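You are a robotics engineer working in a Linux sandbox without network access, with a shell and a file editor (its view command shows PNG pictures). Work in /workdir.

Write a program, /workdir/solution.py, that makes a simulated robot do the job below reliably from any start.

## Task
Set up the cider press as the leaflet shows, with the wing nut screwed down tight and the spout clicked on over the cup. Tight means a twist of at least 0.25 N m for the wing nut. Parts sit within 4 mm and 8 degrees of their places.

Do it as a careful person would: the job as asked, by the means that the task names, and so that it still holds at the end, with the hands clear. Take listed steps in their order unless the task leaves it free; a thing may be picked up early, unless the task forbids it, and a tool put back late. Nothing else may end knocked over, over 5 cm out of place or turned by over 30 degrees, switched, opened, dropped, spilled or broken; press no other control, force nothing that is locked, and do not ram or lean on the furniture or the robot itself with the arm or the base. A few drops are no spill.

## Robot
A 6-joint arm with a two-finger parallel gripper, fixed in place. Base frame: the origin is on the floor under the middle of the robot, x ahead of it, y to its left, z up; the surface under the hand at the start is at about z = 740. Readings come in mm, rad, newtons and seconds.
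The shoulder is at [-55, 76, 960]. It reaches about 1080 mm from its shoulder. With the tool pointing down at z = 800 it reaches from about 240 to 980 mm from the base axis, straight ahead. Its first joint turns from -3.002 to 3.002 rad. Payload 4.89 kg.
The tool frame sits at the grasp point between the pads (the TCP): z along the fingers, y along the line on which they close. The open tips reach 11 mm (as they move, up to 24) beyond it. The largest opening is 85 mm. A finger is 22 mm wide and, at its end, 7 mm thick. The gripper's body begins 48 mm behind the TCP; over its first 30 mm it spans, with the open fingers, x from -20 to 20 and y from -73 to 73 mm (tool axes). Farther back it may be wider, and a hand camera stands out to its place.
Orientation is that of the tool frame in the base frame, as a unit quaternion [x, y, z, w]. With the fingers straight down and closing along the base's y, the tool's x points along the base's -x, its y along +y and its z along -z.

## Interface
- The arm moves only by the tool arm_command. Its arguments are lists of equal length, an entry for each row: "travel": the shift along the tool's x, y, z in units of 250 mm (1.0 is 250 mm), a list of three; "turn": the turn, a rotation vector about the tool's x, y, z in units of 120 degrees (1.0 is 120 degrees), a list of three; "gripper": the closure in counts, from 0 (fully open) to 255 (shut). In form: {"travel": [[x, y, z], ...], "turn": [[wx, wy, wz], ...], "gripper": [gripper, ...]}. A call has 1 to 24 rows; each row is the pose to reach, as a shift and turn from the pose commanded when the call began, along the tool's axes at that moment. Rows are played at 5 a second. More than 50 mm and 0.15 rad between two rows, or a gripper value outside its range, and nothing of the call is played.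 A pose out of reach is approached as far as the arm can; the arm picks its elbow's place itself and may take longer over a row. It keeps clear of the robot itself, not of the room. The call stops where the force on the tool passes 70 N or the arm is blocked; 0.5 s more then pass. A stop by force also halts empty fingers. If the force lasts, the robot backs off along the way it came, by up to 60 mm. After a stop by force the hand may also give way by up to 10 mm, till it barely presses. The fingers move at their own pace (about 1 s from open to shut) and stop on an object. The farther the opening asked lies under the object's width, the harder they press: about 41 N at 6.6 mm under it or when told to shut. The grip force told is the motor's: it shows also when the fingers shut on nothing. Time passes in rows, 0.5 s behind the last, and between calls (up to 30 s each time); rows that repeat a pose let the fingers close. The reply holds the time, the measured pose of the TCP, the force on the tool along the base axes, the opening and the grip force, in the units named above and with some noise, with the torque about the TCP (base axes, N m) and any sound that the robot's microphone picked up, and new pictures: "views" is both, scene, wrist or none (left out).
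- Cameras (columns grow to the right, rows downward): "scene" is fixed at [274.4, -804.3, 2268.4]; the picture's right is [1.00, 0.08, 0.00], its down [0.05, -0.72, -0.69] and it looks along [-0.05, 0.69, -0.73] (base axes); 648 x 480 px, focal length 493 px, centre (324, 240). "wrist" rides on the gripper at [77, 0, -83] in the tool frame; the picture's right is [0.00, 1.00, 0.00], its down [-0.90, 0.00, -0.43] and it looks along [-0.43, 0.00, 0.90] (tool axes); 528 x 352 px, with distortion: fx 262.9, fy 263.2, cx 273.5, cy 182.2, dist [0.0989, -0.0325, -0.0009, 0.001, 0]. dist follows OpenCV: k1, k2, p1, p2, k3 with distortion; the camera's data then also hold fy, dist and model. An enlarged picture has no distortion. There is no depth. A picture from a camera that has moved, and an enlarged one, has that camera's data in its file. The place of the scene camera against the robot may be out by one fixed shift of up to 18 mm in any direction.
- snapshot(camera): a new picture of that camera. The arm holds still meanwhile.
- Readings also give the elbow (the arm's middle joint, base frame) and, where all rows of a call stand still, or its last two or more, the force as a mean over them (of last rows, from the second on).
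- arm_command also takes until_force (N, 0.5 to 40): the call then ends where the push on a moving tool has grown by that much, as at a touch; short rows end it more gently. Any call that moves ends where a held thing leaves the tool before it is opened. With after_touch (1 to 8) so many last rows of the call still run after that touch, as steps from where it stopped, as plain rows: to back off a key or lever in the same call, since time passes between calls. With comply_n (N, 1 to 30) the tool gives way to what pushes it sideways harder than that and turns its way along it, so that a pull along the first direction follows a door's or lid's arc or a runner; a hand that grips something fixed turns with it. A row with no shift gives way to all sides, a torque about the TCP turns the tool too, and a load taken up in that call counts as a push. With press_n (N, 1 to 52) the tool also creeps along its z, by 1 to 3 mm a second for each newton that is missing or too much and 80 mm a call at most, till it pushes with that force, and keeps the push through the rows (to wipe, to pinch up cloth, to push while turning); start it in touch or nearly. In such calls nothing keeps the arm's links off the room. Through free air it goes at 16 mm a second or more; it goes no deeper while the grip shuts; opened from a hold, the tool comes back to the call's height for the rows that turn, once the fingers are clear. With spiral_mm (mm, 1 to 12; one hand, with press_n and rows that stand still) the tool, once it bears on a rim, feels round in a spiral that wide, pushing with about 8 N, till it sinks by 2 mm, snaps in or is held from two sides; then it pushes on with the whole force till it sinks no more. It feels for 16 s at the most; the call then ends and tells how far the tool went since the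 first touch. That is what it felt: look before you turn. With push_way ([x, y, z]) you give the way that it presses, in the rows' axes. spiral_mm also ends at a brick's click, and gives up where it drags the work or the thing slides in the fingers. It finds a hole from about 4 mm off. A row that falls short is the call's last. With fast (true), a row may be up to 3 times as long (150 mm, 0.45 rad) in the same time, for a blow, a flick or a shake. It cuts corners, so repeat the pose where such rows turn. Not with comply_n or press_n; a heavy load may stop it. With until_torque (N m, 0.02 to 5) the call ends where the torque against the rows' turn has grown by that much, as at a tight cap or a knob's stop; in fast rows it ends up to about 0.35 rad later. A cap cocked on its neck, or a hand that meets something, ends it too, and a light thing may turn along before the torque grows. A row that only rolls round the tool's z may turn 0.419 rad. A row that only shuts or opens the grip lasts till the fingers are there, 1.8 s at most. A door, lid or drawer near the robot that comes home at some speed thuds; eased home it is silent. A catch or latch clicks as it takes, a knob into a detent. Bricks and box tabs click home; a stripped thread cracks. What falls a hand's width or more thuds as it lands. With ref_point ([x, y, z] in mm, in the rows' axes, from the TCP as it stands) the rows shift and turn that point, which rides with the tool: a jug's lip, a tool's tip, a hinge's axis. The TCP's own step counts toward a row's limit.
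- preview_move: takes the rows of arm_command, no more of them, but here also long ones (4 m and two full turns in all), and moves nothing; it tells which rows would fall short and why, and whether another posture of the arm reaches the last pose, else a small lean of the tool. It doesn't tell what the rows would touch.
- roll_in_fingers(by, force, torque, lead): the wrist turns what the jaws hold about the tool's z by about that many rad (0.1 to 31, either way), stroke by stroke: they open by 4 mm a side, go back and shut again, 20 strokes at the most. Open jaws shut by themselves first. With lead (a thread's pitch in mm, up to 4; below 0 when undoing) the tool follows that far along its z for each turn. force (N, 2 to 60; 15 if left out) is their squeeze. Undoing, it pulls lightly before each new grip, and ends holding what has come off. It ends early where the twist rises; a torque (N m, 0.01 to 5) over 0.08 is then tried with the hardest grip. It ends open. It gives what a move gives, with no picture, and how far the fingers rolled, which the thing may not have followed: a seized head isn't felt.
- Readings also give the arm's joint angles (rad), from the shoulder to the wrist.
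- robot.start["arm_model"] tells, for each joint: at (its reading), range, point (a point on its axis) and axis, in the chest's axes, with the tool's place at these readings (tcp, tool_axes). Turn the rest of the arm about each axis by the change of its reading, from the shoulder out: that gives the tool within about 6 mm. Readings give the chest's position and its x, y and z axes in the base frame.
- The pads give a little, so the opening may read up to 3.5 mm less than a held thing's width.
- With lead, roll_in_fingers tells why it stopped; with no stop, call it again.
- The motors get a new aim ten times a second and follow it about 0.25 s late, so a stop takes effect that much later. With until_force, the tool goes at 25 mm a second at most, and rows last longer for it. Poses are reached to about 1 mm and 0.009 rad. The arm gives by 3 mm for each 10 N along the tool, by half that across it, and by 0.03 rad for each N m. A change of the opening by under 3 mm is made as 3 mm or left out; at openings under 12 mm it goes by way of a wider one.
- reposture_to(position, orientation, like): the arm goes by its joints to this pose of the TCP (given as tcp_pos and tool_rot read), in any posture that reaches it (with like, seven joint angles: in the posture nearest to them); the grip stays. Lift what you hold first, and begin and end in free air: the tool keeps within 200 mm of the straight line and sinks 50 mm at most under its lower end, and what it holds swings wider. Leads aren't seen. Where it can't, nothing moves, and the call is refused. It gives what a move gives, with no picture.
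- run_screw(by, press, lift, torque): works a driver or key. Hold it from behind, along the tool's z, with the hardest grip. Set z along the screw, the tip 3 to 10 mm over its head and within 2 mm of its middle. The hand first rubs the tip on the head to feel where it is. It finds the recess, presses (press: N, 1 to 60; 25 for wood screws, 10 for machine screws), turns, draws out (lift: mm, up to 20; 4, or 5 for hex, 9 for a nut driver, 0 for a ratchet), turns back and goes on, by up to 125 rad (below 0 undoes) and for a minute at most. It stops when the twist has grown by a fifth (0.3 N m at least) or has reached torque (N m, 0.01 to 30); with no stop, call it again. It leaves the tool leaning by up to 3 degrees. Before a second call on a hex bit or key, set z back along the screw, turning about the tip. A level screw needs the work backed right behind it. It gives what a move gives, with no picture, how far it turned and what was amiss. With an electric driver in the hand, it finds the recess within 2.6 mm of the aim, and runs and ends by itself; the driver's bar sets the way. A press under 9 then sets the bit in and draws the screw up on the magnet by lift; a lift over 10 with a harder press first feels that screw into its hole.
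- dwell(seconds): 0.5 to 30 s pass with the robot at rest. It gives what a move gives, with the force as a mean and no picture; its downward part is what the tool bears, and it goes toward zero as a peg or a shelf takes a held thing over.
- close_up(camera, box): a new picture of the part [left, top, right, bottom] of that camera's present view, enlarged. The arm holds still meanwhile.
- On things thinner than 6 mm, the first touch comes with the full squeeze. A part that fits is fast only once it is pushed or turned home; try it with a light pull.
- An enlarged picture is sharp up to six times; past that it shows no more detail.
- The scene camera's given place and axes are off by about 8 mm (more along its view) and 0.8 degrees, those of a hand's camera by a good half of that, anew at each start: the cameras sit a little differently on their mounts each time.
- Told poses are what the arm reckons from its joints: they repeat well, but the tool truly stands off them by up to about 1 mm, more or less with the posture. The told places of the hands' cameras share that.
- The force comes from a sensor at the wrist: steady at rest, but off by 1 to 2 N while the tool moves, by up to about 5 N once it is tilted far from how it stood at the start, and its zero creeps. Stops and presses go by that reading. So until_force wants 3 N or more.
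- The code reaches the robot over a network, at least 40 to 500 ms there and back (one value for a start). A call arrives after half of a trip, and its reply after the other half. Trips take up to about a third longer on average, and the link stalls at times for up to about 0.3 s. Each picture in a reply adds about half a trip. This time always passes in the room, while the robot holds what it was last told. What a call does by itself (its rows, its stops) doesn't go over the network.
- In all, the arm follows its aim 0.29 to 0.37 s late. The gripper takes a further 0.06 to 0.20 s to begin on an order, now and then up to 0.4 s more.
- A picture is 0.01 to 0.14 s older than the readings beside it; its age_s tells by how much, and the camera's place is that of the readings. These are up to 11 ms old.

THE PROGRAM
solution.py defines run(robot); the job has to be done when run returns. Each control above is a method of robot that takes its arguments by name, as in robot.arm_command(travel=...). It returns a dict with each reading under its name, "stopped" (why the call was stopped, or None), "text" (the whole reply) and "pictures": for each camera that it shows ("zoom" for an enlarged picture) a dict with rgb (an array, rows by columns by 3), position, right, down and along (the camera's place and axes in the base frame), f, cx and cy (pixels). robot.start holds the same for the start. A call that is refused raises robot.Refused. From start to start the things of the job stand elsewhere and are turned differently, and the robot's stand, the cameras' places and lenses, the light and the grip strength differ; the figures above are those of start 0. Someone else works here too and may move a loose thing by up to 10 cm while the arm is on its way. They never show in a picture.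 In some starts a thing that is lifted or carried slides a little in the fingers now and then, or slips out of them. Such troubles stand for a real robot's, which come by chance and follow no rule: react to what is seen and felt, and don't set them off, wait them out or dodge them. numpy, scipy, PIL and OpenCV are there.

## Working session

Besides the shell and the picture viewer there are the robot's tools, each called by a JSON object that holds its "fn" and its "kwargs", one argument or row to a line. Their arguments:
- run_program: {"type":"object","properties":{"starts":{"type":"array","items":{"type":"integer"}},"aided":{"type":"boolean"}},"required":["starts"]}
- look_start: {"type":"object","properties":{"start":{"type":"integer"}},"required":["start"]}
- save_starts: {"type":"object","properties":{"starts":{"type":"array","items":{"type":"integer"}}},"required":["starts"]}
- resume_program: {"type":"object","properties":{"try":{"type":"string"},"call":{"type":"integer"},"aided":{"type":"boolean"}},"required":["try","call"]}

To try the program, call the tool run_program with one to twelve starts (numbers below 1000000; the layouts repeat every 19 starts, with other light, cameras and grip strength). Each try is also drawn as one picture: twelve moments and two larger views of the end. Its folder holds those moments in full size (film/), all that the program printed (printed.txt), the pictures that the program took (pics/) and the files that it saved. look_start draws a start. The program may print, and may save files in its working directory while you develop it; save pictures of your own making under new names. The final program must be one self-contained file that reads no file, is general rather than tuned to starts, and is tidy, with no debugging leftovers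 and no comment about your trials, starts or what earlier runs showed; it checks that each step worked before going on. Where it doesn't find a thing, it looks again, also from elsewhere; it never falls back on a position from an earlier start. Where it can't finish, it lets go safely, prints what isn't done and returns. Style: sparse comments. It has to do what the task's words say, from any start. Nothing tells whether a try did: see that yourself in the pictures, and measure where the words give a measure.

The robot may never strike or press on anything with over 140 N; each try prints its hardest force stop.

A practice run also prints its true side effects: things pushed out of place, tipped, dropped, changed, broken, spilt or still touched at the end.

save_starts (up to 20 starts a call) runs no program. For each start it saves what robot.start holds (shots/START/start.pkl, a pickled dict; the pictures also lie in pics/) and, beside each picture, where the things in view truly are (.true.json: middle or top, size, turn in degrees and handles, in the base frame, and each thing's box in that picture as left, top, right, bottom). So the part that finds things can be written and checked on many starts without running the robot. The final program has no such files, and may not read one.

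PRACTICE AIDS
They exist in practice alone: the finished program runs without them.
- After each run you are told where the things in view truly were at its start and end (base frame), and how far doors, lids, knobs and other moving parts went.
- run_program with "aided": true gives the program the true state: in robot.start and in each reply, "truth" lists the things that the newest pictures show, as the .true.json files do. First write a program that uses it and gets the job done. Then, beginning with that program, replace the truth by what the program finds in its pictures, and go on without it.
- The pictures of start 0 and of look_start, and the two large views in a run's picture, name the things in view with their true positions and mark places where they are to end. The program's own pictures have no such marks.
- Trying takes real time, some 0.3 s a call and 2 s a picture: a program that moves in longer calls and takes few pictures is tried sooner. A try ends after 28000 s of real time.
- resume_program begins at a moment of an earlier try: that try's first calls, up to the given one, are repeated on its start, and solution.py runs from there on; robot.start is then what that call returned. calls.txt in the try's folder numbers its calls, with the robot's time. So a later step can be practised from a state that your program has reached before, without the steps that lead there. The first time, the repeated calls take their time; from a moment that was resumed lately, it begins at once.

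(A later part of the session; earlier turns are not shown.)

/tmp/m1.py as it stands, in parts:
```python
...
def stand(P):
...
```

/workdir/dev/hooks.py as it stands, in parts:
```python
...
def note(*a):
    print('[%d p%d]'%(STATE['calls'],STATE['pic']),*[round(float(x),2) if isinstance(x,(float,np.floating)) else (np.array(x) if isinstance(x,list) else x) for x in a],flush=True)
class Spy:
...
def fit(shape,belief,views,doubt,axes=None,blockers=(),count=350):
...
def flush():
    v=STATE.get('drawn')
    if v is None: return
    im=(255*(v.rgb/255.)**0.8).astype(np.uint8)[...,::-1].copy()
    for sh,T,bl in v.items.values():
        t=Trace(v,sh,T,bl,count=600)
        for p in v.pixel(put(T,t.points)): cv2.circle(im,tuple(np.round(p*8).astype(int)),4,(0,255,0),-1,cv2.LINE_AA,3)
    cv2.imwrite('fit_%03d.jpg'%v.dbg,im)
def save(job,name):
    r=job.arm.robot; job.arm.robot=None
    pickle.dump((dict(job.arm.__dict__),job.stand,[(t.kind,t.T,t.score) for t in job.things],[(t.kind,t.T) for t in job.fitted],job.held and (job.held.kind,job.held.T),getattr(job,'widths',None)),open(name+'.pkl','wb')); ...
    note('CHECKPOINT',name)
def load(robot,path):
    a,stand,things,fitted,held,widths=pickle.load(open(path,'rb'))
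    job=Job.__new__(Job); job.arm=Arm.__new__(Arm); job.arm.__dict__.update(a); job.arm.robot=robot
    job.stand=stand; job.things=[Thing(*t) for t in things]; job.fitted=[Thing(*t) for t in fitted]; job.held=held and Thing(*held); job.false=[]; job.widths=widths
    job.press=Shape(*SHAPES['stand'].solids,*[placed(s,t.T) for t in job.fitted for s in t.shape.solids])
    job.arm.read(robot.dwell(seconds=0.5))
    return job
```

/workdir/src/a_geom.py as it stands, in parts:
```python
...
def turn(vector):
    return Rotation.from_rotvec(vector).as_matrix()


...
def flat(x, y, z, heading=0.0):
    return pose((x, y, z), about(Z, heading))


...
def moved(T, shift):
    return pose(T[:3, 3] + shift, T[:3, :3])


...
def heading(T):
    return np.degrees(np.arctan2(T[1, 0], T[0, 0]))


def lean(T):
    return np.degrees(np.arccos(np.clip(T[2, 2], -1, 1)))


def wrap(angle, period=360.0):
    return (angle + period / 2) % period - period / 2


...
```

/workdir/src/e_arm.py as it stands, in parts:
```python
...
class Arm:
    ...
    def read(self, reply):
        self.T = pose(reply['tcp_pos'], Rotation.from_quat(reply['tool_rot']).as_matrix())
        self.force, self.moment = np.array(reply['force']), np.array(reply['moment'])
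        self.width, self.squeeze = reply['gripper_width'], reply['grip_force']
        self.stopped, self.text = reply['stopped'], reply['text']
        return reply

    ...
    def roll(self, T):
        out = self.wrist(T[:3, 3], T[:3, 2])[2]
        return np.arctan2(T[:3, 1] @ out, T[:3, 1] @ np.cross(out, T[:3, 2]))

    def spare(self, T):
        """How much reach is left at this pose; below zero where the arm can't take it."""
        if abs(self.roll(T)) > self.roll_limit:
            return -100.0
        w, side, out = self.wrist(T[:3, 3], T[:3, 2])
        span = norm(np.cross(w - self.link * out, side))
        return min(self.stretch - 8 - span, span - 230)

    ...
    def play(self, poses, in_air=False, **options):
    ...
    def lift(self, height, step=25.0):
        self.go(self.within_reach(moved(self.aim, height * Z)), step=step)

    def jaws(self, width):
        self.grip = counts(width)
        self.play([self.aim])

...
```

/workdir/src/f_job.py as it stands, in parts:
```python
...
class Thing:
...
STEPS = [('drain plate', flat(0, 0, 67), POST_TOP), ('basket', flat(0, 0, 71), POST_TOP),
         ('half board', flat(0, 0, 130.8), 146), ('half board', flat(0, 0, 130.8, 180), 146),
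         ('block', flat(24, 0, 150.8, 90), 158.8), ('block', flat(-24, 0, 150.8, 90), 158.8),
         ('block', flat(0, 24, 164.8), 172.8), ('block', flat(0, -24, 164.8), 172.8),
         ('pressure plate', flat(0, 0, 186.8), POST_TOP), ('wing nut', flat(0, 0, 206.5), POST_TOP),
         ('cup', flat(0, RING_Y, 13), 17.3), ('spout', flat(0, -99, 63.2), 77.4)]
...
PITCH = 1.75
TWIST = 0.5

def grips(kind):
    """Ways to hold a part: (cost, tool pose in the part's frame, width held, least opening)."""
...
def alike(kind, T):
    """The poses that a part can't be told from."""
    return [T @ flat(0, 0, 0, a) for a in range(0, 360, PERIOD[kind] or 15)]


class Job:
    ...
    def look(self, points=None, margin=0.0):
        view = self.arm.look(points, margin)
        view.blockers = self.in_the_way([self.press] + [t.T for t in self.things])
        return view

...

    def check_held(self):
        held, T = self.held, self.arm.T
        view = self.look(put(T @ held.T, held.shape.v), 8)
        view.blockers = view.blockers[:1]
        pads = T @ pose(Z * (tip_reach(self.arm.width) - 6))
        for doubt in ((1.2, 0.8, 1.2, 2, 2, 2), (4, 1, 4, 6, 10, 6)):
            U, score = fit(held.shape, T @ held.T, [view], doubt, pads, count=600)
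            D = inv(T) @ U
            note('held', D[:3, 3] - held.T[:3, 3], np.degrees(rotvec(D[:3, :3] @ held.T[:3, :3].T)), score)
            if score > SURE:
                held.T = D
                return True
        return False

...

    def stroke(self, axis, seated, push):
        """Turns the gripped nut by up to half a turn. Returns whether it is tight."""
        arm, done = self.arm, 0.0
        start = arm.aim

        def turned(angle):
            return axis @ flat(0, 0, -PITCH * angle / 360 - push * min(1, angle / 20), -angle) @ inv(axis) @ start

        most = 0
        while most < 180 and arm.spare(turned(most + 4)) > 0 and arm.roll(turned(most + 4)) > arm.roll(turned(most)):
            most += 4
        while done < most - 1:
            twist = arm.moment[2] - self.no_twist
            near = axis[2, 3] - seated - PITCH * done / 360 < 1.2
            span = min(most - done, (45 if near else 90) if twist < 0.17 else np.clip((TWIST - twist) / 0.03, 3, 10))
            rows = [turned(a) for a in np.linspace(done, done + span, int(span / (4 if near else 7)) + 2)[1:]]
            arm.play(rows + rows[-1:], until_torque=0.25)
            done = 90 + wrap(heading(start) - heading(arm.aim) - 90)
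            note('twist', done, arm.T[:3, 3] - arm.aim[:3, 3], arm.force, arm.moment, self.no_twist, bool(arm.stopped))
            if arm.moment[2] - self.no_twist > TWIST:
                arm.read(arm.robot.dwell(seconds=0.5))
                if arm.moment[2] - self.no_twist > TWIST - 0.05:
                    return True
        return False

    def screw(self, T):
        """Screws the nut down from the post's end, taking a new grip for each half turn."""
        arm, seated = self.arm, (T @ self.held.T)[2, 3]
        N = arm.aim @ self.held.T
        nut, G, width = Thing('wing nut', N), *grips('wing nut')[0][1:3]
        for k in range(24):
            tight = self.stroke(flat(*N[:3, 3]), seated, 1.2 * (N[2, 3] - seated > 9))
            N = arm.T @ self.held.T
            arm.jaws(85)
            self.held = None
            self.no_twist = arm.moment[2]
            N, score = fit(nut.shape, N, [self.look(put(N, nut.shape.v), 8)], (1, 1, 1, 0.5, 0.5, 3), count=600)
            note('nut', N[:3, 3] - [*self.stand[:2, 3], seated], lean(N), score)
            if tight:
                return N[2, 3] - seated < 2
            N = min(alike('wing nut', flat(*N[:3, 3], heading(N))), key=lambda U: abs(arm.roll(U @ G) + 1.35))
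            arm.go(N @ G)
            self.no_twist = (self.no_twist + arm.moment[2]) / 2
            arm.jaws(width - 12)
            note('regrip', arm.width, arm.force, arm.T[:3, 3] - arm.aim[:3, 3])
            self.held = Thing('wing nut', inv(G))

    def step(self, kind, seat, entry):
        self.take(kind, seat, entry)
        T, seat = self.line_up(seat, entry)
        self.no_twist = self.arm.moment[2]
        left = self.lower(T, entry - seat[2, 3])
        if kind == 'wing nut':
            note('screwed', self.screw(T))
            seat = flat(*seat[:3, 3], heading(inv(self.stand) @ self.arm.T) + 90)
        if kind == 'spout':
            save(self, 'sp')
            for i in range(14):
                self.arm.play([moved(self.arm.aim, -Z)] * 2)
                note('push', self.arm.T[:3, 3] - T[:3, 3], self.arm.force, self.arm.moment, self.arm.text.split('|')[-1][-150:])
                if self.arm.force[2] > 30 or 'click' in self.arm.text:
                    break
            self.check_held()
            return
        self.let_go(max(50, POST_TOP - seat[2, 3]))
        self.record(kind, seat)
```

```bash
cd /workdir; sed -n 36,62p runs/014_start1/printed.txt | cut -c1-170; grep -n "CHECKPOINT\|seated\|held" runs/014_start1/printed.txt | cut -c1-150; awk '/CHECKPOINT s9/{f=1} f' runs/014_start1/printed.txt | cut -c1-150 | head -130
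```

```text
[44 p18] gripped 22.0 23.3 [ 0.1 -4.1  0.9] [ 0.05 -0.23 -0.22]
[45 p18] lifted 22.0 23.5 [ 0.7 -3.7 -2.1] [0.44 0.04 0.12]
[47 p19] held [-0.45  0.31  0.15] [ 0.06 -0.21  0.25] 0.75
[48 p20] stand [-0.61  0.33  0.39] -44.76 0.01 0.56
[48 p20] off [-0.58 -0.19  0.26] [-0.37 -0.05  0.32]
[50 p20] lower 159.4 [ -0.33   0.23 159.16] [ 1.  -2.7 -2.4] [0.32 0.05 0.18] None
[51 p20] lower 148.4 [  0.47   0.43 148.56] [ 0.8 -2.3 -2.1] [0.25 0.03 0.16] None
[53 p20] lower 4 [0.07 0.53 3.96] [ 1.  -2.7 -2. ] [0.3  0.06 0.2 ] None
[54 p20] lower -3 [-0.03 -0.67  0.66] [ 1.8 -2.4 -0.4] [0.41 0.11 0.2 ] stopped in row 7: the force on the tool changed by as much as was asked; the commanded pose now li
[59 p21] stand [-0.18  0.1   0.81] -44.73 0.07 0.58
[59 p21] seated drain plate [ 0.27 -0.81  0.35] 0.62 0.0 0.77
[59 p21] CHECKPOINT s1
[59 p21] plan basket 0.88
[61 p22] refit basket 0.63 0.64 0.07 -0.56 [-0.93  0.9  -0.58]
[61 p22] plan basket 0.87
[63 p23] refit basket 0.52 0.51 0.07 -0.16 [0.21 0.16 0.31]
[63 p23] refit basket 0.54 0.53 0.17 -0.28 [-0.09 -0.17 -0.17]
[67 p23] gripped 15.2 23.7 [ 1.8 -2.6 -1.4] [0.16 0.62 0.13]
[68 p23] lifted 15.2 24.0 [ 1.3 -2.7 -7.1] [ 0.14 -0.16  0.23]
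[70 p24] held [-0.38 -2.38  2.34] [ 2.01 -0.73 -0.35] 0.49
[71 p25] stand [ 0.18  0.83 -0.06] -44.7 0.07 0.65
[71 p25] off [3.05 1.35 1.24] [ 0.95 -1.82  0.94]
[73 p26] held [-0.07 -0.01  0.03] [ 0.03 -0.    0.1 ] 0.5
[74 p27] stand [-0.18  0.1  -0.02] -44.9 0.05 0.65
[74 p27] off [-0.24  0.11 -0.37] [-0.03  0.07  0.08]
[76 p27] lower 155.4 [  0.16   0.05 155.41] [ 1.  -2.7 -5.7] [ 0.12 -0.12  0.19] None
[77 p27] lower 144.4 [  0.46  -0.55 144.51] [ 0.7 -3.  -5.3] [ 0.11 -0.12  0.21] None
28:[36 p16] CHECKPOINT s0
38:[47 p19] held [-0.45  0.31  0.15] [ 0.06 -0.21  0.25] 0.75
46:[59 p21] seated drain plate [ 0.27 -0.81  0.35] 0.62 0.0 0.77
47:[59 p21] CHECKPOINT s1
55:[70 p24] held [-0.38 -2.38  2.34] [ 2.01 -0.73 -0.35] 0.49
58:[73 p26] held [-0.07 -0.01  0.03] [ 0.03 -0.    0.1 ] 0.5
66:[85 p28] seated basket [-0.41 -0.12  0.06] 0.41 0.24 0.66
67:[85 p28] CHECKPOINT s2
76:[97 p31] held [-0.68 -0.09 -0.47] [ 0.65 -0.09  0.26] 0.75
79:[100 p33] held [ 0.01 -0.01  0.01] [-0.01 -0.08  0.04] 0.73
87:[111 p35] seated half board [-0.52  0.2   0.58] 0.6 -0.16 0.8
88:[111 p35] CHECKPOINT s3
97:[123 p38] held [0.   0.11 0.07] [ 0.35 -0.3   0.27] 0.81
105:[134 p40] seated half board [0.22 0.17 0.15] 0.63 0.23 0.84
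106:[134 p40] CHECKPOINT s4
117:[145 p43] held [ 0.53  0.6  -0.85] [-0.28  0.62 -0.19] 0.78
124:[155 p45] seated block [ 0.01 -0.33  0.56] 0.26 -0.15 0.7
125:[155 p45] CHECKPOINT s5
135:[166 p48] held [-0.25  0.54  0.26] [-0.1   0.45  0.22] 0.81
142:[176 p50] seated block [-0.16 -0.39  1.02] 0.55 -0.02 0.72
143:[176 p50] CHECKPOINT s6
152:[190 p53] held [0.33 0.49 1.06] [-0.17 -0.16 -0.28] 0.74
159:[200 p55] seated block [ 0.18 -0.12  1.01] 0.34 -0.15 0.74
160:[200 p55] CHECKPOINT s7
168:[213 p58] held [0.13 0.35 0.46] [-0.07  0.07  0.44] 0.74
175:[223 p60] seated block [0.48 0.29 1.11] 0.81 0.13 0.82
176:[223 p60] CHECKPOINT s8
184:[234 p63] held [0.76 0.21 0.26] [ 0.19 -0.29 -0.12] 0.79
192:[245 p65] seated pressure plate [ 0.25  0.16 -0.07] 0.42 0.0 0.71
193:[245 p65] CHECKPOINT s9
201:[256 p68] held [-0.42  0.44  0.48] [-0.46 -0.09  0.05] 0.86
642:[742 p85] seated wing nut [ 0.99 -0.43 -0.14] 1.08 0.05 0.2
643:[742 p85] CHECKPOINT s10
651:[757 p88] held [-2.31 -0.53 -1.43] [ 0.78 -2.31  0.14] 0.24
652:[757 p88] held [-6.03  0.84  1.88] [ 0.42 -0.77  1.25] 0.25
[245 p65] CHECKPOINT s9
[245 p65] plan wing nut 2.14
[247 p66] refit wing nut 0.69 0.72 0.98 1.39 [ 0.75  0.27 -0.05]
[247 p66] plan wing nut 2.14
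[249 p67] refit wing nut 0.83 0.84 0.72 0.51 [-0.13 -0.13  0.15]
[249 p67] refit wing nut 0.76 0.77 0.77 0.38 [ 0.04  0.06 -0.06]
[253 p67] gripped 73.5 24.1 [ 1.5 -1.6  1.1] [ 0.3  -0.38  0.33]
[254 p67] lifted 73.5 23.7 [ 0.9 -1.  -1.1] [0.12 0.12 0.03]
[256 p68] held [-0.42  0.44  0.48] [-0.46 -0.09  0.05] 0.86
[257 p69] stand [-0.25 -0.12  0.06] -44.77 0.09 0.57
[257 p69] off [-0.58  0.37  0.36] [-0.02  0.32 -0.34]
[259 p69] lower 19.9 [-0.48 -0.54 20.14] [ 0.7 -1.5  0.3] [0.17 0.06 0.03] None
[260 p69] lower 8.9 [-0.48 -0.14 11.44] [ 0.9 -0.8  0.5] [0.17 0.12 0.04] stopped in row 8: the force on the tool changed by as much as was asked; the
[261 p69] twist 90.0 [-0.21  0.33  0.83] [1.3 0.5 3. ] [0.09 0.29 0.09] 0.03 False
[262 p69] twist 180.0 [0.36 0.16 1.16] [1.5 1.4 3. ] [-0.1   0.16 -0.01] 0.03 False
[264 p70] nut [ 0.4   0.3  10.38] 0.2 0.86
[267 p70] regrip 73.5 [ 0.4 -0.3  1.3] [-0.13  0.18  0.25]
[268 p70] twist 90.0 [0.   0.03 1.39] [ 0.4 -0.6  5.1] [0.08 0.16 0.04] -0.02 False
[269 p70] twist 180.0 [-0.04 -0.21  1.43] [0.6 0.  5.2] [0.   0.21 0.05] -0.02 False
[271 p71] nut [0.52 0.46 9.5 ] 0.18 0.88
[274 p71] regrip 73.5 [ 0.7 -0.3  1.1] [-0.04 -0.43  0.03]
[275 p71] twist 90.0 [-0.26 -0.35  1.27] [ 0.5 -0.4  3.3] [0.07 0.14 0.04] 0.01 False
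[276 p71] twist 180.0 [-0.28 -0.23  1.11] [ 1.1 -0.1  3.2] [0.04 0.15 0.07] 0.01 False
[278 p72] nut [0.66 0.33 8.56] 0.22 0.87
[281 p72] regrip 73.5 [-1.5 -0.7  1.7] [-0.3   0.06  0.59]
[282 p72] twist 90.0 [-0.04 -0.09  0.53] [ 0.9 -0.3  0.9] [0.01 0.12 0.04] 0.01 False
[283 p72] twist 180.0 [-0.19 -0.45  0.46] [ 0.6 -0.7  0.3] [0.09 0.09 0.04] 0.01 False
[285 p73] nut [0.58 0.36 7.77] 0.24 0.88
[288 p73] regrip 73.5 [ 1.1 -0.4  1.2] [-0.2  -0.62 -0.26]
[289 p73] twist 90.0 [-0.51 -0.15 -0.13] [-3.1 -1.5  0. ] [0.07 0.07 0.04] 0.01 False
[290 p73] twist 180.0 [-0.54  0.16 -0.09] [ 0.8 -0.3  0.3] [0.06 0.1  0.04] 0.01 False
[292 p74] nut [0.38 0.47 6.75] 0.19 0.88
[295 p74] regrip 73.5 [-0.2 -0.7  1. ] [-0.31  0.04  0.42]
[296 p74] twist 90.0 [ 0.16 -0.14  0.35] [ 0.9 -0.7  0.4] [0.05 0.1  0.04] 0.01 False
[297 p74] twist 180.0 [-0.02 -0.61  0.19] [ 1.1 -3.7  0.2] [0.05 0.09 0.07] 0.01 False
[299 p75] nut [0.43 0.47 5.82] 0.17 0.88
[302 p75] regrip 73.5 [-0.1 -1.   1.3] [-0.   -0.54  0.7 ]
[303 p75] twist 90.0 [-0.07 -0.5   0.64] [ 0.5 -0.3  2.8] [0.04 0.08 0.06] 0.01 False
[304 p75] twist 180.0 [-0.03 -0.33  0.67] [ 0.9 -0.2  0.2] [0.02 0.09 0.05] 0.01 False
[306 p76] nut [0.6  0.37 4.9 ] 0.28 0.88
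[309 p76] regrip 73.5 [ 0.  -0.4  1.2] [-0.23 -0.2   0.72]
[310 p76] twist 90.0 [-0.1  -0.24  0.65] [ 0.5 -0.2  2.7] [0.05 0.05 0.06] 0.01 False
[311 p76] twist 180.0 [-0.54 -0.27  0.89] [ 0.2 -0.5  3. ] [0.04 0.08 0.06] 0.01 False
[313 p77] nut [0.34 0.45 4.25] 0.24 0.88
[316 p77] regrip 73.5 [ 0.4 -0.2  1.1] [-0.15 -0.37  0.68]
[317 p77] twist 90.0 [-0.33 -0.25  0.61] [ 1.3 -2.   0.4] [ 0.16  0.19 -0.01] 0.01 False
[318 p77] twist 180.0 [-0.2  -0.27  0.35] [ 2.   0.2 -0.2] [ 0.12 -0.32  0.06] 0.01 False
[320 p78] nut [0.4  0.43 3.17] 0.25 0.88
[323 p78] regrip 73.5 [-3.4 -1.   3. ] [-0.23  0.09  0.4 ]
[324 p78] twist 90.0 [0.55 0.   0.34] [ 0.1  1.6 -0.2] [-0.44 -0.09  0.06] 0.0 False
[325 p78] twist 180.0 [-0.04 -0.68  0.18] [ 1.3 -3.   0.5] [-0.13  0.6   0.06] 0.0 False
[327 p79] nut [0.5  0.43 2.17] 0.22 0.87
[330 p79] regrip 73.5 [ 0.8  0.  -0.1] [-0.3   0.26  0.66]
[331 p79] twist 90.0 [ 0.42 -0.13  0.6 ] [ 0.8  1.  -0.1] [0.18 0.11 0.05] 0.02 False
[332 p79] twist 180.0 [-0.17 -0.65  0.44] [-3.4 -4.5  1.9] [-0.05  0.34  0.05] 0.02 False
[334 p80] nut [0.39 0.47 1.31] 0.17 0.88
[337 p80] regrip 73.5 [-3.1 -1.1  2.8] [-0.2   0.2   0.64]
[338 p80] twist 90.0 [0.2  0.04 0.48] [0.4 1.4 0.1] [-0.42 -0.08  0.05] 0.01 False
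[339 p80] twist 135.0 [ 0.17 -0.14  0.3 ] [1.8 0.4 0. ] [ 0.25 -0.1   0.07] 0.01 False
[340 p80] twist 180.0 [-0.06 -0.37  0.21] [ 1.  -3.1  0.9] [-0.07  0.51  0.15] 0.01 False
[342 p81] nut [0.52 0.49 0.36] 0.23 0.87
[345 p81] regrip 73.5 [ 0.2 -0.4  1.1] [-0.33  0.19  0.41]
[346 p81] twist 14.89 [-0.24  0.18  0.39] [3.  0.2 0.1] [ 0.08 -0.19 -0.19] 0.02 True
[347 p81] twist 17.73 [-0.14  0.18  0.3 ] [ 2.3  0.2 -0.1] [ 0.07  0.53 -0.24] 0.02 True
[348 p81] twist 20.11 [-0.15  0.18  0.31] [-0.1 -0.1  1.1] [ 0.06  0.46 -0.29] 0.02 True
[349 p81] twist 22.61 [-0.15  0.18  0.22] [0.4 0.1 0.1] [-0.05 -0.33 -0.33] 0.02 True
[350 p81] twist 24.77 [-0.15  0.28  0.23] [-1.9 -0.4  2.2] [-0.01  0.04 -0.38] 0.02 True
[351 p81] twist 27.16 [-0.05  0.28  0.15] [2.9 0.1 0.2] [ 0.08  0.07 -0.41] 0.02 True
[352 p81] twist 29.2 [-0.06  0.28  0.16] [ 0.6 -0.2  0. ] [ 0.15  0.44 -0.35] 0.02 True
[353 p81] twist 31.25 [-0.06  0.38  0.07] [ 2.   0.3 -0.1] [ 0.13  0.35 -0.47] 0.02 True
[354 p81] twist 33.52 [0.04 0.48 0.08] [2.1 0.4 0. ] [ 0.04  0.03 -0.49] 0.02 True
[355 p81] twist 35.8 [0.14 0.58 0.09] [ 0.9  0.7 -0.1] [ 0.02  0.23 -0.51] 0.02 True
[356 p81] twist 38.18 [0.23 0.58 0.1 ] [-0.9 -0.1  1.8] [ 0.01  0.12 -0.5 ] 0.02 True
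[357 p81] twist 40.45 [0.33 0.68 0.11] [-0.9 -0.1  1.1] [-0.07 -0.1  -0.49] 0.02 True
[358 p81] twist 42.84 [0.43 0.68 0.22] [-1.1 -0.2  1.7] [ 0.06  0.1  -0.45] 0.02 True
[359 p81] twist 45.8 [2.53 0.48 1.34] [6.4 0.2 1.6] [-0.01 -0.08 -0.38] 0.02 True
[360 p81] twist 52.27 [0.22 0.59 0.47] [ 0.5 -0.9  0.2] [0.1  0.06 0.02] 0.02 True
[361 p81] twist 97.27 [-0.11  0.82  0.69] [ 0.7 -0.9 -0.2] [0.11 0.08 0.03] 0.02 False
[362 p81] twist 142.27 [0.1  0.76 0.51] [ 0.7 -0.8 -0.4] [0.1  0.08 0.04] 0.02 False
[363 p81] twist 179.31 [ 0.52 -0.31  0.29] [ 0.6 -1.   0.1] [-0.01  0.09  0.17] 0.02 True
[365 p82] nut [0.37 0.98 0.42] 0.63 0.5
[368 p82] regrip 62.0 [ 0.5 -1.  -0.2] [-0.46 -0.71  0.77]
[369 p82] twist 0.8 [-0.46 -0.71  0.88] [ 1.  -0.4 -0.4] [0.05 0.13 0.03] 0.04 True
[370 p82] twist 3.98 [-0.45 -0.7   0.89] [ 0.4 -0.3 -0.2] [0.03 0.07 0.01] 0.04 True
[371 p82] twist 7.39 [-0.45 -0.69  0.91] [ 0.4 -0.5  0. ] [0.05 0.04 0.01] 0.04 True
[372 p82] twist 9.77 [-0.45 -0.69  0.82] [ 0.9 -0.1  0. ] [0.   0.1  0.03] 0.04 True
[373 p82] twist 12.27 [-0.45 -0.68  0.83] [ 0.7 -0.4  0. ] [0.03 0.09 0.02] 0.04 True
[374 p82] twist 15.34 [-0.44 -0.67  0.85] [ 1.  -0.3 -0.1] [0.03 0.11 0.03] 0.04 True
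[375 p82] twist 18.3 [-0.44 -0.67  0.76] [ 0.9 -0.3 -0.1] [0.03 0.11 0.04] 0.04 True
[376 p82] twist 21.02 [-0.33 -0.56  0.78] [ 0.4 -0.3 -0.4] [0.03 0.04 0.03] 0.04 True
[377 p82] twist 23.64 [-0.33 -0.56  0.69] [ 0.4 -0.1 -0.4] [0.   0.02 0.02] 0.04 True
[378 p82] twist 24.89 [-0.33 -0.55  0.69] [ 0.3 -0.6 -0.4] [0.05 0.02 0.03] 0.04 True
[379 p82] twist 25.57 [-0.33 -0.65  0.7 ] [ 0.6 -0.6 -0.5] [0.06 0.05 0.02] 0.04 True
[380 p82] twist 26.93 [-0.33 -0.65  0.7 ] [ 0.3 -0.4 -0.2] [0.06 0.03 0.03] 0.04 True
[381 p82] twist 28.18 [-0.32 -0.55  0.61] [ 0.5 -0.5 -0.8] [0.05 0.07 0.04] 0.04 True
[382 p82] twist 29.55 [-0.32 -0.54  0.62] [ 0.8 -0.4 -0.5] [0.04 0.09 0.02] 0.04 True
[383 p82] twist 30.68 [-0.32 -0.64  0.62] [ 0.8 -0.2 -0.2] [0.01 0.09 0.03] 0.04 True
[384 p82] twist 31.82 [-0.32 -0.64  0.63] [ 0.4 -0.3 -0.2] [0.02 0.03 0.03] 0.04 True
[385 p82] twist 33.41 [-0.31 -0.64  0.54] [ 0.7  0.1 -0.2] [-0.03  0.09  0.02] 0.04 True
[386 p82] twist 34.2 [-0.31 -0.63  0.54] [ 0.8 -0.2 -0.1] [0.02 0.1  0.04] 0.04 True
[387 p82] twist 35.45 [-0.31 -0.63  0.45] [ 0.2 -0.4  0. ] [0.04 0.03 0.01] 0.04 True
[388 p82] twist 36.82 [-0.21 -0.63  0.45] [ 0.8 -0.3  0.2] [0.04 0.11 0.03] 0.04 True
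[389 p82] twist 36.93 [-0.21 -0.73  0.45] [ 0.8 -0.5 -0.2] [0.06 0.1  0.01] 0.04 True
[390 p82] twist 37.16 [-0.21 -0.53  0.05] [ 1.1 -0.1 -0.2] [0.   0.13 0.03] 0.04 True
[391 p82] twist 37.27 [-0.21 -0.53  0.06] [ 0.7  0.1 -0.5] [-0.04  0.09  0.03] 0.04 True
[392 p82] twist 37.95 [-0.1  -0.53  0.06] [ 0.9  0.2 -0.5] [-0.03  0.1   0.04] 0.04 True
[393 p82] twist 38.3 [-0.1  -0.63 -0.04] [ 0.6 -0.4 -0.6] [0.04 0.06 0.04] 0.04 True
[394 p82] twist 38.75 [-0.1  -0.63 -0.14] [ 0.8  0.  -0.4] [0.   0.11 0.04] 0.04 True
[395 p82] twist 38.98 [-0.1  -0.63 -0.14] [ 0.6 -0.3 -0.1] [0.05 0.06 0.01] 0.04 True
[396 p82] twist 39.32 [-0.1  -0.62 -0.13] [ 0.3 -0.3 -0.5] [0.03 0.04 0.02] 0.04 True
[397 p82] twist 40.23 [-0.1  -0.62 -0.23] [ 0.6  0.  -0.1] [-0.02  0.05  0.05] 0.04 True
[398 p82] twist 40.34 [-0.1  -0.62 -0.23] [ 0.8 -0.2 -0.3] [0.01 0.09 0.02] 0.04 True
[399 p82] twist 40.57 [-0.1  -0.72 -0.23] [ 0.7 -0.1 -0.4] [0.   0.08 0.04] 0.04 True
[400 p82] twist 41.02 [-0.1  -0.72 -0.33] [ 0.4 -0.2 -0.3] [0.01 0.03 0.02] 0.04 True
[401 p82] twist 41.48 [-0.1  -0.72 -0.42] [ 0.6 -0.1 -0.4] [-0.01  0.07  0.02] 0.04 True
[402 p82] twist 41.7 [ 0.   -0.72 -0.42] [ 0.5 -0.5 -0.2] [0.05 0.07 0.01] 0.04 True
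[403 p82] twist 41.93 [ 0.1  -0.82 -0.52] [ 0.4 -0.5 -0.2] [0.05 0.06 0.02] 0.04 True
[404 p82] twist 42.61 [ 0.11 -0.82 -0.62] [ 0.5  0.  -0.2] [-0.02  0.07  0.02] 0.04 True
[405 p82] twist 42.73 [ 0.21 -0.82 -0.72] [0.6 0.3 0.1] [-0.04  0.05  0.02] 0.04 True
[406 p82] twist 42.84 [ 0.21 -0.82 -0.82] [ 0.4 -0.2 -0.2] [0.01 0.04 0.03] 0.04 True
[407 p82] twist 43.41 [ 0.21 -0.82 -0.92] [ 0.3 -0.4 -0.6] [-0.01  0.07  0.04] 0.04 True
[408 p82] twist 43.52 [ 0.21 -0.92 -1.01] [ 0.5 -0.3  0.4] [0.03 0.07 0.01] 0.04 True
[409 p82] twist 44.09 [ 0.01 -1.02 -1.21] [ 0.7 -0.5 -0.2] [0.06 0.09 0.02] 0.04 True
[410 p82] twist 44.32 [ 0.01 -1.02 -1.31] [ 0.5  0.1 -0.1] [-0.04  0.07  0.02] 0.04 True
[411 p82] twist 44.66 [ 0.01 -1.02 -1.41] [0.5 0.1 0. ] [-0.04  0.05  0.04] 0.04 True
[412 p82] twist 45.45 [-0.09 -1.02 -1.51] [ 0.5  0.1 -0.4] [-0.02  0.04  0.01] 0.04 True
[413 p82] twist 45.68 [-0.09 -1.02 -1.5 ] [ 0.1  0.1 -0.2] [-0.05 -0.01  0.02] 0.04 True
[414 p82] twist 45.8 [ 0.01 -1.01 -1.4 ] [ 0.2  0.1 -0.2] [-0.04  0.01  0.03] 0.04 True
[415 p82] twist 46.36 [-0.09 -1.01 -1.5 ] [0.4 0.1 0. ] [-0.04  0.05  0.03] 0.04 True
[416 p82] twist 46.82 [-0.09 -1.01 -1.6 ] [ 0.3  0.1 -0.1] [-0.04  0.02  0.02] 0.04 True
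```

```bash
cd /workdir; awk '/^\[(339|340|345|346|347|348|349|355|358|359|360|369|370)\] /{print; getline; print}' runs/014_start1/log.txt | sed 's/| joint angles.*allow/.../' | cut -c1-700; grep -n "twist" runs/012_start0/printed.txt | tail -30 | cut -c1-150
```

```text
[339] arm_command {'until_torque': 0.25}
   clock: 656.7 | tcp_pos: [624.6, 277.3, 976.2] | tool_rot: [0.27, 0.963, 0.0, -0.002] | force: [1.8, 0.4, 0.0] | moment: [0.25, -0.1, 0.07] | gripper_width: 73.5 | grip_force: 24.1 ... a turn about the tool's z of: [2.269, -3.84] | chest position: [0.1, 0.1, 960.0] | chest axes: [[1.0, 0.0, 0.0], [0.0, 1.0, 0.0], [0.0, 0.0, 1.0]]
[340] arm_command {'until_torque': 0.25}
   clock: 660.0 | tcp_pos: [624.3, 277.1, 975.9] | tool_rot: [0.615, 0.789, 0.0, -0.001] | force: [1.0, -3.1, 0.9] | moment: [-0.07, 0.51, 0.15] | gripper_width: 73.5 | grip_force: 23.8 ... a turn about the tool's z of: [1.396, -4.538] | chest position: [0.1, 0.0, 960.0] | chest axes: [[1.0, 0.0, 0.0], [0.0, 1.0, 0.0001], [0.0, -0.0001, 1.0]]
[345] arm_command {}
   clock: 669.5 | tcp_pos: [624.2, 277.8, 976.0] | tool_rot: [0.788, -0.615, 0.0, 0.001] | force: [0.2, -0.4, 1.1] | mean force: [0.21, -0.51, 0.26] | moment: [-0.1, 0.58, 0.02] | gripper_width: 73.5 | grip_force: 24.2 ... a turn about the tool's z of: [4.538, -1.396] | chest position: [0.1, 0.1, 960.0] | chest axes: [[1.0, 0.0, 0.0], [0.0, 1.0, 0.0], [0.0, 0.0, 1.0]]
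[346] arm_command {'until_torque': 0.25}
   clock: 671.6 | tcp_pos: [624.3, 277.8, 975.9] | tool_rot: [-0.703, 0.711, 0.001, -0.002] | force: [3.0, 0.2, 0.1] | moment: [0.08, -0.19, -0.19] | gripper_width: 73.5 | grip_force: 23.6 ... a turn about the tool's z of: [4.363, -1.745] | chest position: [0.1, 0.1, 960.0] | chest axes: [[1.0, 0.0, 0.0], [0.0, 1.0, 0.0], [0.0, 0.0, 1.0]] | stopped in row 5: the torque grew by the amount asked; the commanded pose is now the measured one
[347] arm_command {'until_torque': 0.25}
   clock: 672.7 | tcp_pos: [624.4, 277.8, 975.8] | tool_rot: [-0.685, 0.729, 0.001, -0.001] | force: [2.3, 0.2, -0.1] | moment: [0.07, 0.53, -0.24] | gripper_width: 73.5 | grip_force: 23.9 ... a turn about the tool's z of: [4.189, -1.745] | chest position: [0.1, 0.1, 960.0] | chest axes: [[1.0, 0.0, 0.0], [0.0, 1.0, 0.0], [0.0, 0.0, 1.0]] | stopped in row 3: the torque grew by the amount asked; the commanded pose is now the measured one
[348] arm_command {'until_torque': 0.25}
   clock: 673.8 | tcp_pos: [624.4, 277.8, 975.8] | tool_rot: [-0.67, 0.743, 0.002, -0.002] | force: [-0.1, -0.1, 1.1] | moment: [0.06, 0.46, -0.29] | gripper_width: 73.5 | grip_force: 23.8 ... a turn about the tool's z of: [4.189, -1.745] | chest position: [0.1, 0.1, 960.0] | chest axes: [[1.0, 0.0, 0.0], [0.0, 1.0, 0.0], [0.0, 0.0, 1.0]] | stopped in row 3: the torque grew by the amount asked; the commanded pose is now the measured one
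[349] arm_command {'until_torque': 0.25}
   clock: 674.9 | tcp_pos: [624.4, 277.8, 975.7] | tool_rot: [-0.653, 0.757, 0.003, -0.002] | force: [0.4, 0.1, 0.1] | moment: [-0.05, -0.33, -0.33] | gripper_width: 73.5 | grip_force: 23.7 ... a turn about the tool's z of: [4.189, -1.745] | chest position: [0.1, 0.1, 960.0] | chest axes: [[1.0, 0.0, 0.0], [0.0, 1.0, 0.0], [0.0, 0.0, 1.0]] | stopped in row 3: the torque grew by the amount asked; the commanded pose is now the measured one
[355] arm_command {'until_torque': 0.25}
   clock: 681.3 | tcp_pos: [624.7, 278.2, 975.5] | tool_rot: [-0.562, 0.827, 0.004, -0.003] | force: [0.9, 0.7, -0.1] | moment: [0.02, 0.23, -0.51] | gripper_width: 74.1 | grip_force: 24.3 ... a turn about the tool's z of: [4.014, -2.094] | chest position: [0.1, 0.1, 960.0] | chest axes: [[1.0, 0.0, 0.0], [0.0, 1.0, 0.0], [0.0, 0.0, 1.0]] | stopped in row 3: the torque grew by the amount asked; the commanded pose is now the measured one
[358] arm_command {'until_torque': 0.25}
   clock: 684.6 | tcp_pos: [625.0, 278.3, 975.6] | tool_rot: [-0.51, 0.86, 0.005, -0.003] | force: [-1.1, -0.2, 1.7] | moment: [0.06, 0.1, -0.45] | gripper_width: 73.2 | grip_force: 22.2 ... a turn about the tool's z of: [3.84, -2.094] | chest position: [0.1, 0.1, 960.0] | chest axes: [[1.0, 0.0, 0.0], [0.0, 1.0, 0.0], [0.0, 0.0, 1.0]] | stopped in row 3: the torque grew by the amount asked; the commanded pose is now the measured one
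[359] arm_command {'until_torque': 0.25}
   clock: 685.7 | tcp_pos: [627.1, 278.1, 976.7] | tool_rot: [-0.488, 0.873, 0.004, 0.0] | force: [6.4, 0.2, 1.6] | moment: [-0.01, -0.08, -0.38] | gripper_width: 66.3 | grip_force: 8.0 ... a turn about the tool's z of: [3.84, -2.269] | chest position: [0.2, 0.1, 960.0] | chest axes: [[1.0, 0.0, -0.0001], [0.0, 1.0, 0.0], [0.0001, 0.0, 1.0]] | stopped in row 3: the torque grew by the amount asked; the commanded pose is now the measured one
[360] arm_command {'until_torque': 0.25}
   clock: 686.8 | tcp_pos: [624.8, 278.2, 975.8] | tool_rot: [-0.438, 0.899, 0.006, -0.001] | force: [0.5, -0.9, 0.2] | moment: [0.1, 0.06, 0.02] | gripper_width: 63.2 | grip_force: 0.0 ... a turn about the tool's z of: [3.665, -2.269] | chest position: [0.1, 0.0, 960.0] | chest axes: [[1.0, 0.0, 0.0], [0.0, 1.0, 0.0001], [0.0, -0.0001, 1.0]] | stopped in row 3: the held thing left the tool; the commanded pose is now the measured one
[369] arm_command {'until_torque': 0.25}
   clock: 707.5 | tcp_pos: [624.1, 277.3, 976.5] | tool_rot: [0.78, -0.626, -0.006, 0.001] | force: [1.0, -0.4, -0.4] | moment: [0.05, 0.13, 0.03] | gripper_width: 62.0 | grip_force: 0.1 ... a turn about the tool's z of: [4.538, -1.396] | chest position: [0.1, 0.1, 960.0] | chest axes: [[1.0, 0.0, 0.0], [0.0, 1.0, 0.0], [0.0, 0.0, 1.0]] | stopped in row 2: the torque grew by the amount asked; the commanded pose is now the measured one
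[370] arm_command {'until_torque': 0.25}
   clock: 708.6 | tcp_pos: [624.1, 277.3, 976.5] | tool_rot: [0.762, -0.647, -0.006, 0.0] | force: [0.4, -0.3, -0.2] | moment: [0.03, 0.07, 0.01] | gripper_width: 62.0 | grip_force: 0.0 ... a turn about the tool's z of: [4.538, -1.571] | chest position: [0.1, 0.1, 960.0] | chest axes: [[1.0, 0.0, 0.0], [0.0, 1.0, 0.0], [0.0, 0.0, 1.0]] | stopped in row 3: the torque grew by the amount asked; the commanded pose is now the measured one
```

```bash
cd /workdir; grep -c -i "crack" runs/014_start1/log.txt; grep -o -i "sound[^|]*" runs/014_start1/log.txt | sort | uniq -c; sed -n 243,247p runs/014_start1/calls.txt; python3 - <<'E'
s=open('src/f_job.py').read()
a=s.index("    def stroke("); b=s.index("    def step(")
s=s[:a]+'''    def stroke(self, axis, gap, twist, zero):
        """Turns the gripped nut by up to half a turn; gap is its height over the plate. Returns the twist reached."""
        arm, start, done = self.arm, self.arm.aim, 0.0
        push = 1.2 * (gap > 9)

        def turned(angle):
            return axis @ flat(0, 0, -PITCH * angle / 360 - push * min(1, angle / 20), -angle) @ inv(axis) @ start

        most = 0
        while most < 180 and arm.spare(turned(most + 4)) > 0 and arm.roll(turned(most + 4)) > arm.roll(turned(most)):
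            most += 4
        while done < most - 1 and twist < TWIST and self.holding():
            running = twist < SNUG and gap - PITCH * (done + 90) / 360 > 1.2
            span = min(most - done, 90 if running else 16 if twist < SNUG else 4)
            rows = [turned(a) for a in np.linspace(done, done + span, int(span / 7) + 2)[1:]]
            arm.play(rows + rows[-1:], **({'until_torque': 0.25} if running else {}))
            done = 90 + wrap(heading(start) - heading(arm.aim) - 90)
            twist = SNUG if arm.stopped else arm.moment[2] - zero
            if twist > TWIST:
                arm.read(arm.robot.dwell(seconds=0.5))
                twist = arm.moment[2] - zero + 0.03
            note('twist', done, twist, arm.T[:3, 3] - arm.aim[:3, 3], arm.force, arm.moment, arm.width, bool(arm.stopped))
        return twist

    def spot_nut(self, N):
        view = self.look(put(N, SHAPES['wing nut'].v), 12)
        spins = [0] if self.holding() else range(0, 180, 15)
        return max((fit(SHAPES['wing nut'], N @ flat(0, 0, 0, a), [view], (1, 1, 1, 0.5, 0.5, 5), count=600) for a in spins),
                   key=lambda f: f[1])

    def screw(self, T, zero):
        """Screws the nut down from the post's end, taking a new grip for each half turn."""
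        arm, seated, twist = self.arm, (T @ self.held.T)[2, 3], 0.0
        N, (_, G, width, _) = arm.aim @ self.held.T, grips('wing nut')[0]
        for _ in range(24):
            twist = self.stroke(flat(*N[:3, 3]), N[2, 3] - seated, twist, zero)
            N, spins = arm.T @ self.held.T, [0] if self.holding() else range(0, 180, 15)
            arm.jaws(85)
            self.held, zero = None, arm.moment[2]
            if len(spins) > 1:
                arm.lift(30)
            view = self.look(put(N, SHAPES['wing nut'].v), 10)
            N, score = max((fit(SHAPES['wing nut'], N @ flat(0, 0, 0, a), [view], (1, 1, 1, 0.5, 0.5, 4), count=600)
                            for a in spins), key=lambda f: f[1])
            note('nut', N[:3, 3] - [*self.stand[:2, 3], seated], lean(N), score)
            if twist >= TWIST:
                return N[2, 3] - seated < 2
            N = min(alike('wing nut', flat(*N[:3, 3], heading(N))), key=lambda U: abs(arm.roll(U @ G) + 1.35))
            arm.go(moved(N @ G, 30 * Z * (len(spins) > 1)), N @ G)
            zero = (zero + arm.moment[2]) / 2
            arm.jaws(width - 12)
            note('regrip', arm.width, arm.force, arm.T[:3, 3] - arm.aim[:3, 3])
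            self.held = Thing('wing nut', inv(G))

'''+s[b:]
a=s.index("    def spot_nut("); b=s.index("    def screw(")
s=s[:a]+s[b:]
s=s.replace("TWIST = 0.5","SNUG, TWIST = 0.12, 0.45")
s=s.replace("        self.no_twist = self.arm.moment[2]\n","        zero = self.arm.moment[2]\n").replace("self.screw(T))","self.screw(T, zero))")
s=s.replace('''    def check_held(self):''','''    def holding(self):
        return self.arm.squeeze > 5 and -4 < self.arm.width - self.widths[1] < 3

    def check_held(self):''')
open('src/f_job.py','w').write(s)
E
cat > solution.py <<'E'
exec(open('/workdir/dev/hooks.py').read())
def run(robot):
    job=load(Spy(robot),'/workdir/runs/014_start1/s9.pkl')
    try:
        for i,st in list(enumerate(STEPS))[9:]:
            job.step(*st); save(job,'s%d'%(i+1))
    finally: flush()
E
```

```text
0
243 441.4 s arm_command
244 443.1 s arm_command
245 443.2 s close_up
246 447.1 s arm_command
247 447.2 s close_up
```

{"fn": "resume_program", "kwargs": {
  "try": "014_start1",
  "call": 245
}}

```text
start 1: the program ran to its end; ended at 775 s after 179 calls; force stops 0; side effects: cider base is still touched; cider spout is still touched; picture: runs/015_start1/film.png
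truly, at the start (base frame, mm): cider press stand middle [649.0, 282.0, 852.0], turned -45.0 degrees; drain plate middle [423.0, 379.0, 756.0], turned -52.0 degrees; apple pulp basket middle [435.0, 547.0, 783.0], turned -52.0 degrees; half board middle [853.0, 193.0, 760.0], turned -45.0 degrees; half board middle [949.0, 97.0, 760.0], turned -45.0 degrees; press block middle [725.0, 127.0, 757.0], turned 45.0 degrees; press block middle [729.0, 84.0, 757.0], turned -132.0 degrees; press block middle [813.0, 81.0, 757.0], turned -152.0 degrees; press block middle [827.0, 26.0, 757.0], turned 45.0 degrees; pressure plate middle [907.0, 9.0, 756.0], turned -45.0 degrees; cider cup middle [544.0, 473.0, 766.0], turned 115.0 degrees; wing nut middle [708.0, -16.0, 754.0], turned -33.0 degrees; juice spout middle [352.0, 471.0, 758.0], turned -135.0 degrees
truly, at the end (base frame, mm): cider press stand middle [601.0, 253.0, 852.0], turned -44.0 degrees; drain plate middle [624.0, 277.0, 818.0], turned -81.0 degrees; apple pulp basket middle [624.0, 278.0, 849.0], turned -45.0 degrees; half board middle [645.0, 300.0, 885.0], turned -45.0 degrees; half board middle [604.0, 256.0, 885.0], turned 136.0 degrees; press block middle [609.0, 259.0, 916.0], turned 136.0 degrees; press block middle [641.0, 294.0, 916.0], turned 136.0 degrees; press block middle [642.0, 261.0, 902.0], turned -134.0 degrees; pressure plate middle [625.0, 277.0, 937.0], turned 46.0 degrees; cider cup middle [538.0, 190.0, 774.0], turned 85.0 degrees; wing nut middle [624.0, 277.0, 961.0], turned -17.0 degrees; juice spout middle [557.0, 208.0, 816.0], turned -44.0 degrees; painted tray middle [425.0, 470.0, 747.0], turned -52.0 degrees; painted tray middle [836.0, 80.0, 747.0], turned -45.0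 degrees; cider press leaflet middle [891.0, 499.0, 873.0], turned -44.0 degrees
  -0.27  5.55] [-1.7 -0.9  9.8] [0.17 0.09 0.07] bout the tool's z of: [3.665, -2.269]
chest position: [-0.1, 0.0, 960.0]
chest axes: [[1.0, 0.0, 0.0002], [0.0, 1.0, 0.0001], [-0.0002, -0.0001, 1.0]]
[169 p27] push [ 0.5  -0.27  5.55] [-2.2 -0.8 12.1] [0.15 0.1  0.06] bout the tool's z of: [3.665, -2.269]
chest position: [-0.2, 0.0, 960.0]
chest axes: [[1.0, 0.0, 0.0003], [0.0, 1.0, 0.0001], [-0.0003, -0.0001, 1.0]]
[170 p27] push [-0.1  -0.87  4.95] [-1.  -1.6 12.4] [0.14 0.03 0.04] bout the tool's z of: [3.665, -2.269]
chest position: [-0.1, 0.0, 960.0]
chest axes: [[1.0, 0.0, 0.0003], [0.0, 1.0, 0.0001], [-0.0003, -0.0001, 1.0]]
[171 p27] push [-0.1  -0.77  4.85] [-2.3 -3.8 14.5] [0.03 0.06 0.03] out the tool's z of: [3.665, -2.269]
chest position: [-0.2, -0.1, 960.0]
chest axes: [[1.0, 0.0, 0.0003], [0.0, 1.0, 0.0002], [-0.0003, -0.0002, 1.0]]
[172 p27] push [-0.4  -0.77  3.95] [-3.5 -4.7 15.6] [-0.02  0.05  0.02] out the tool's z of: [3.665, -2.269]
chest position: [-0.2, -0.1, 960.0]
chest axes: [[1.0, 0.0, 0.0004], [0.0, 1.0, 0.0002], [-0.0004, -0.0002, 1.0]]
[173 p27] push [-0.8  -1.07  3.05] [-3.4 -4.9 15.2] [-0.02  0.06  0.01] out the tool's z of: [3.665, -2.269]
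chest position: [-0.2, -0.1, 960.0]
chest axes: [[1.0, 0.0, 0.0004], [0.0, 1.0, 0.0002], [-0.0004, -0.0002, 1.0]]
[174 p27] push [-1.   -1.47  1.75] [-5.7 -5.6 15.6] [-0.04  0.13  0.05] out the tool's z of: [3.665, -2.269]
chest position: [-0.3, -0.1, 960.0]
chest axes: [[1.0, 0.0, 0.0004], [0.0, 1.0, 0.0002], [-0.0004, -0.0002, 1.0]]
[175 p27] push [-1.3  -1.97  0.55] [-5.9 -5.8 15. ] [-0.02  0.09  0.04] out the tool's z of: [3.665, -2.269]
chest position: [-0.3, -0.1, 960.0]
chest axes: [[1.0, 0.0, 0.0004], [0.0, 1.0, 0.0002], [-0.0004, -0.0002, 1.0]]
[176 p27] push [-1.4  -1.97  0.05] [-8.1 -6.  16.7] [-0.02  0.17  0.07] out the tool's z of: [3.665, -2.269]
chest position: [-0.3, -0.1, 960.0]
chest axes: [[1.0, 0.0, 0.0005], [0.0, 1.0, 0.0003], [-0.0005, -0.0003, 1.0]]
[177 p27] push [-1.3  -1.97 -0.05] [-8.1 -5.9 18.2] [0.03 0.2  0.1 ] out the tool's z of: [3.665, -2.269]
chest position: [-0.4, -0.1, 960.0]
chest axes: [[1.0, 0.0, 0.0005], [0.0, 1.0, 0.0003], [-0.0005, -0.0003, 1.0]]
[178 p27] push [-1.3  -2.07 -0.15] [-6.1 -5.2 20. ] [0.14 0.19 0.09] out the tool's z of: [3.665, -2.269]
chest position: [-0.4, -0.1, 960.0]
chest axes: [[1.0, 0.0, 0.0005], [0.0, 1.0, 0.0003], [-0.0005, -0.0003, 1.0]]
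[179 p28] held [-3.05 -0.03 -1.5 ] [ 0.43 -4.21  0.34] 0.73
[179 p28] CHECKPOINT s12
```

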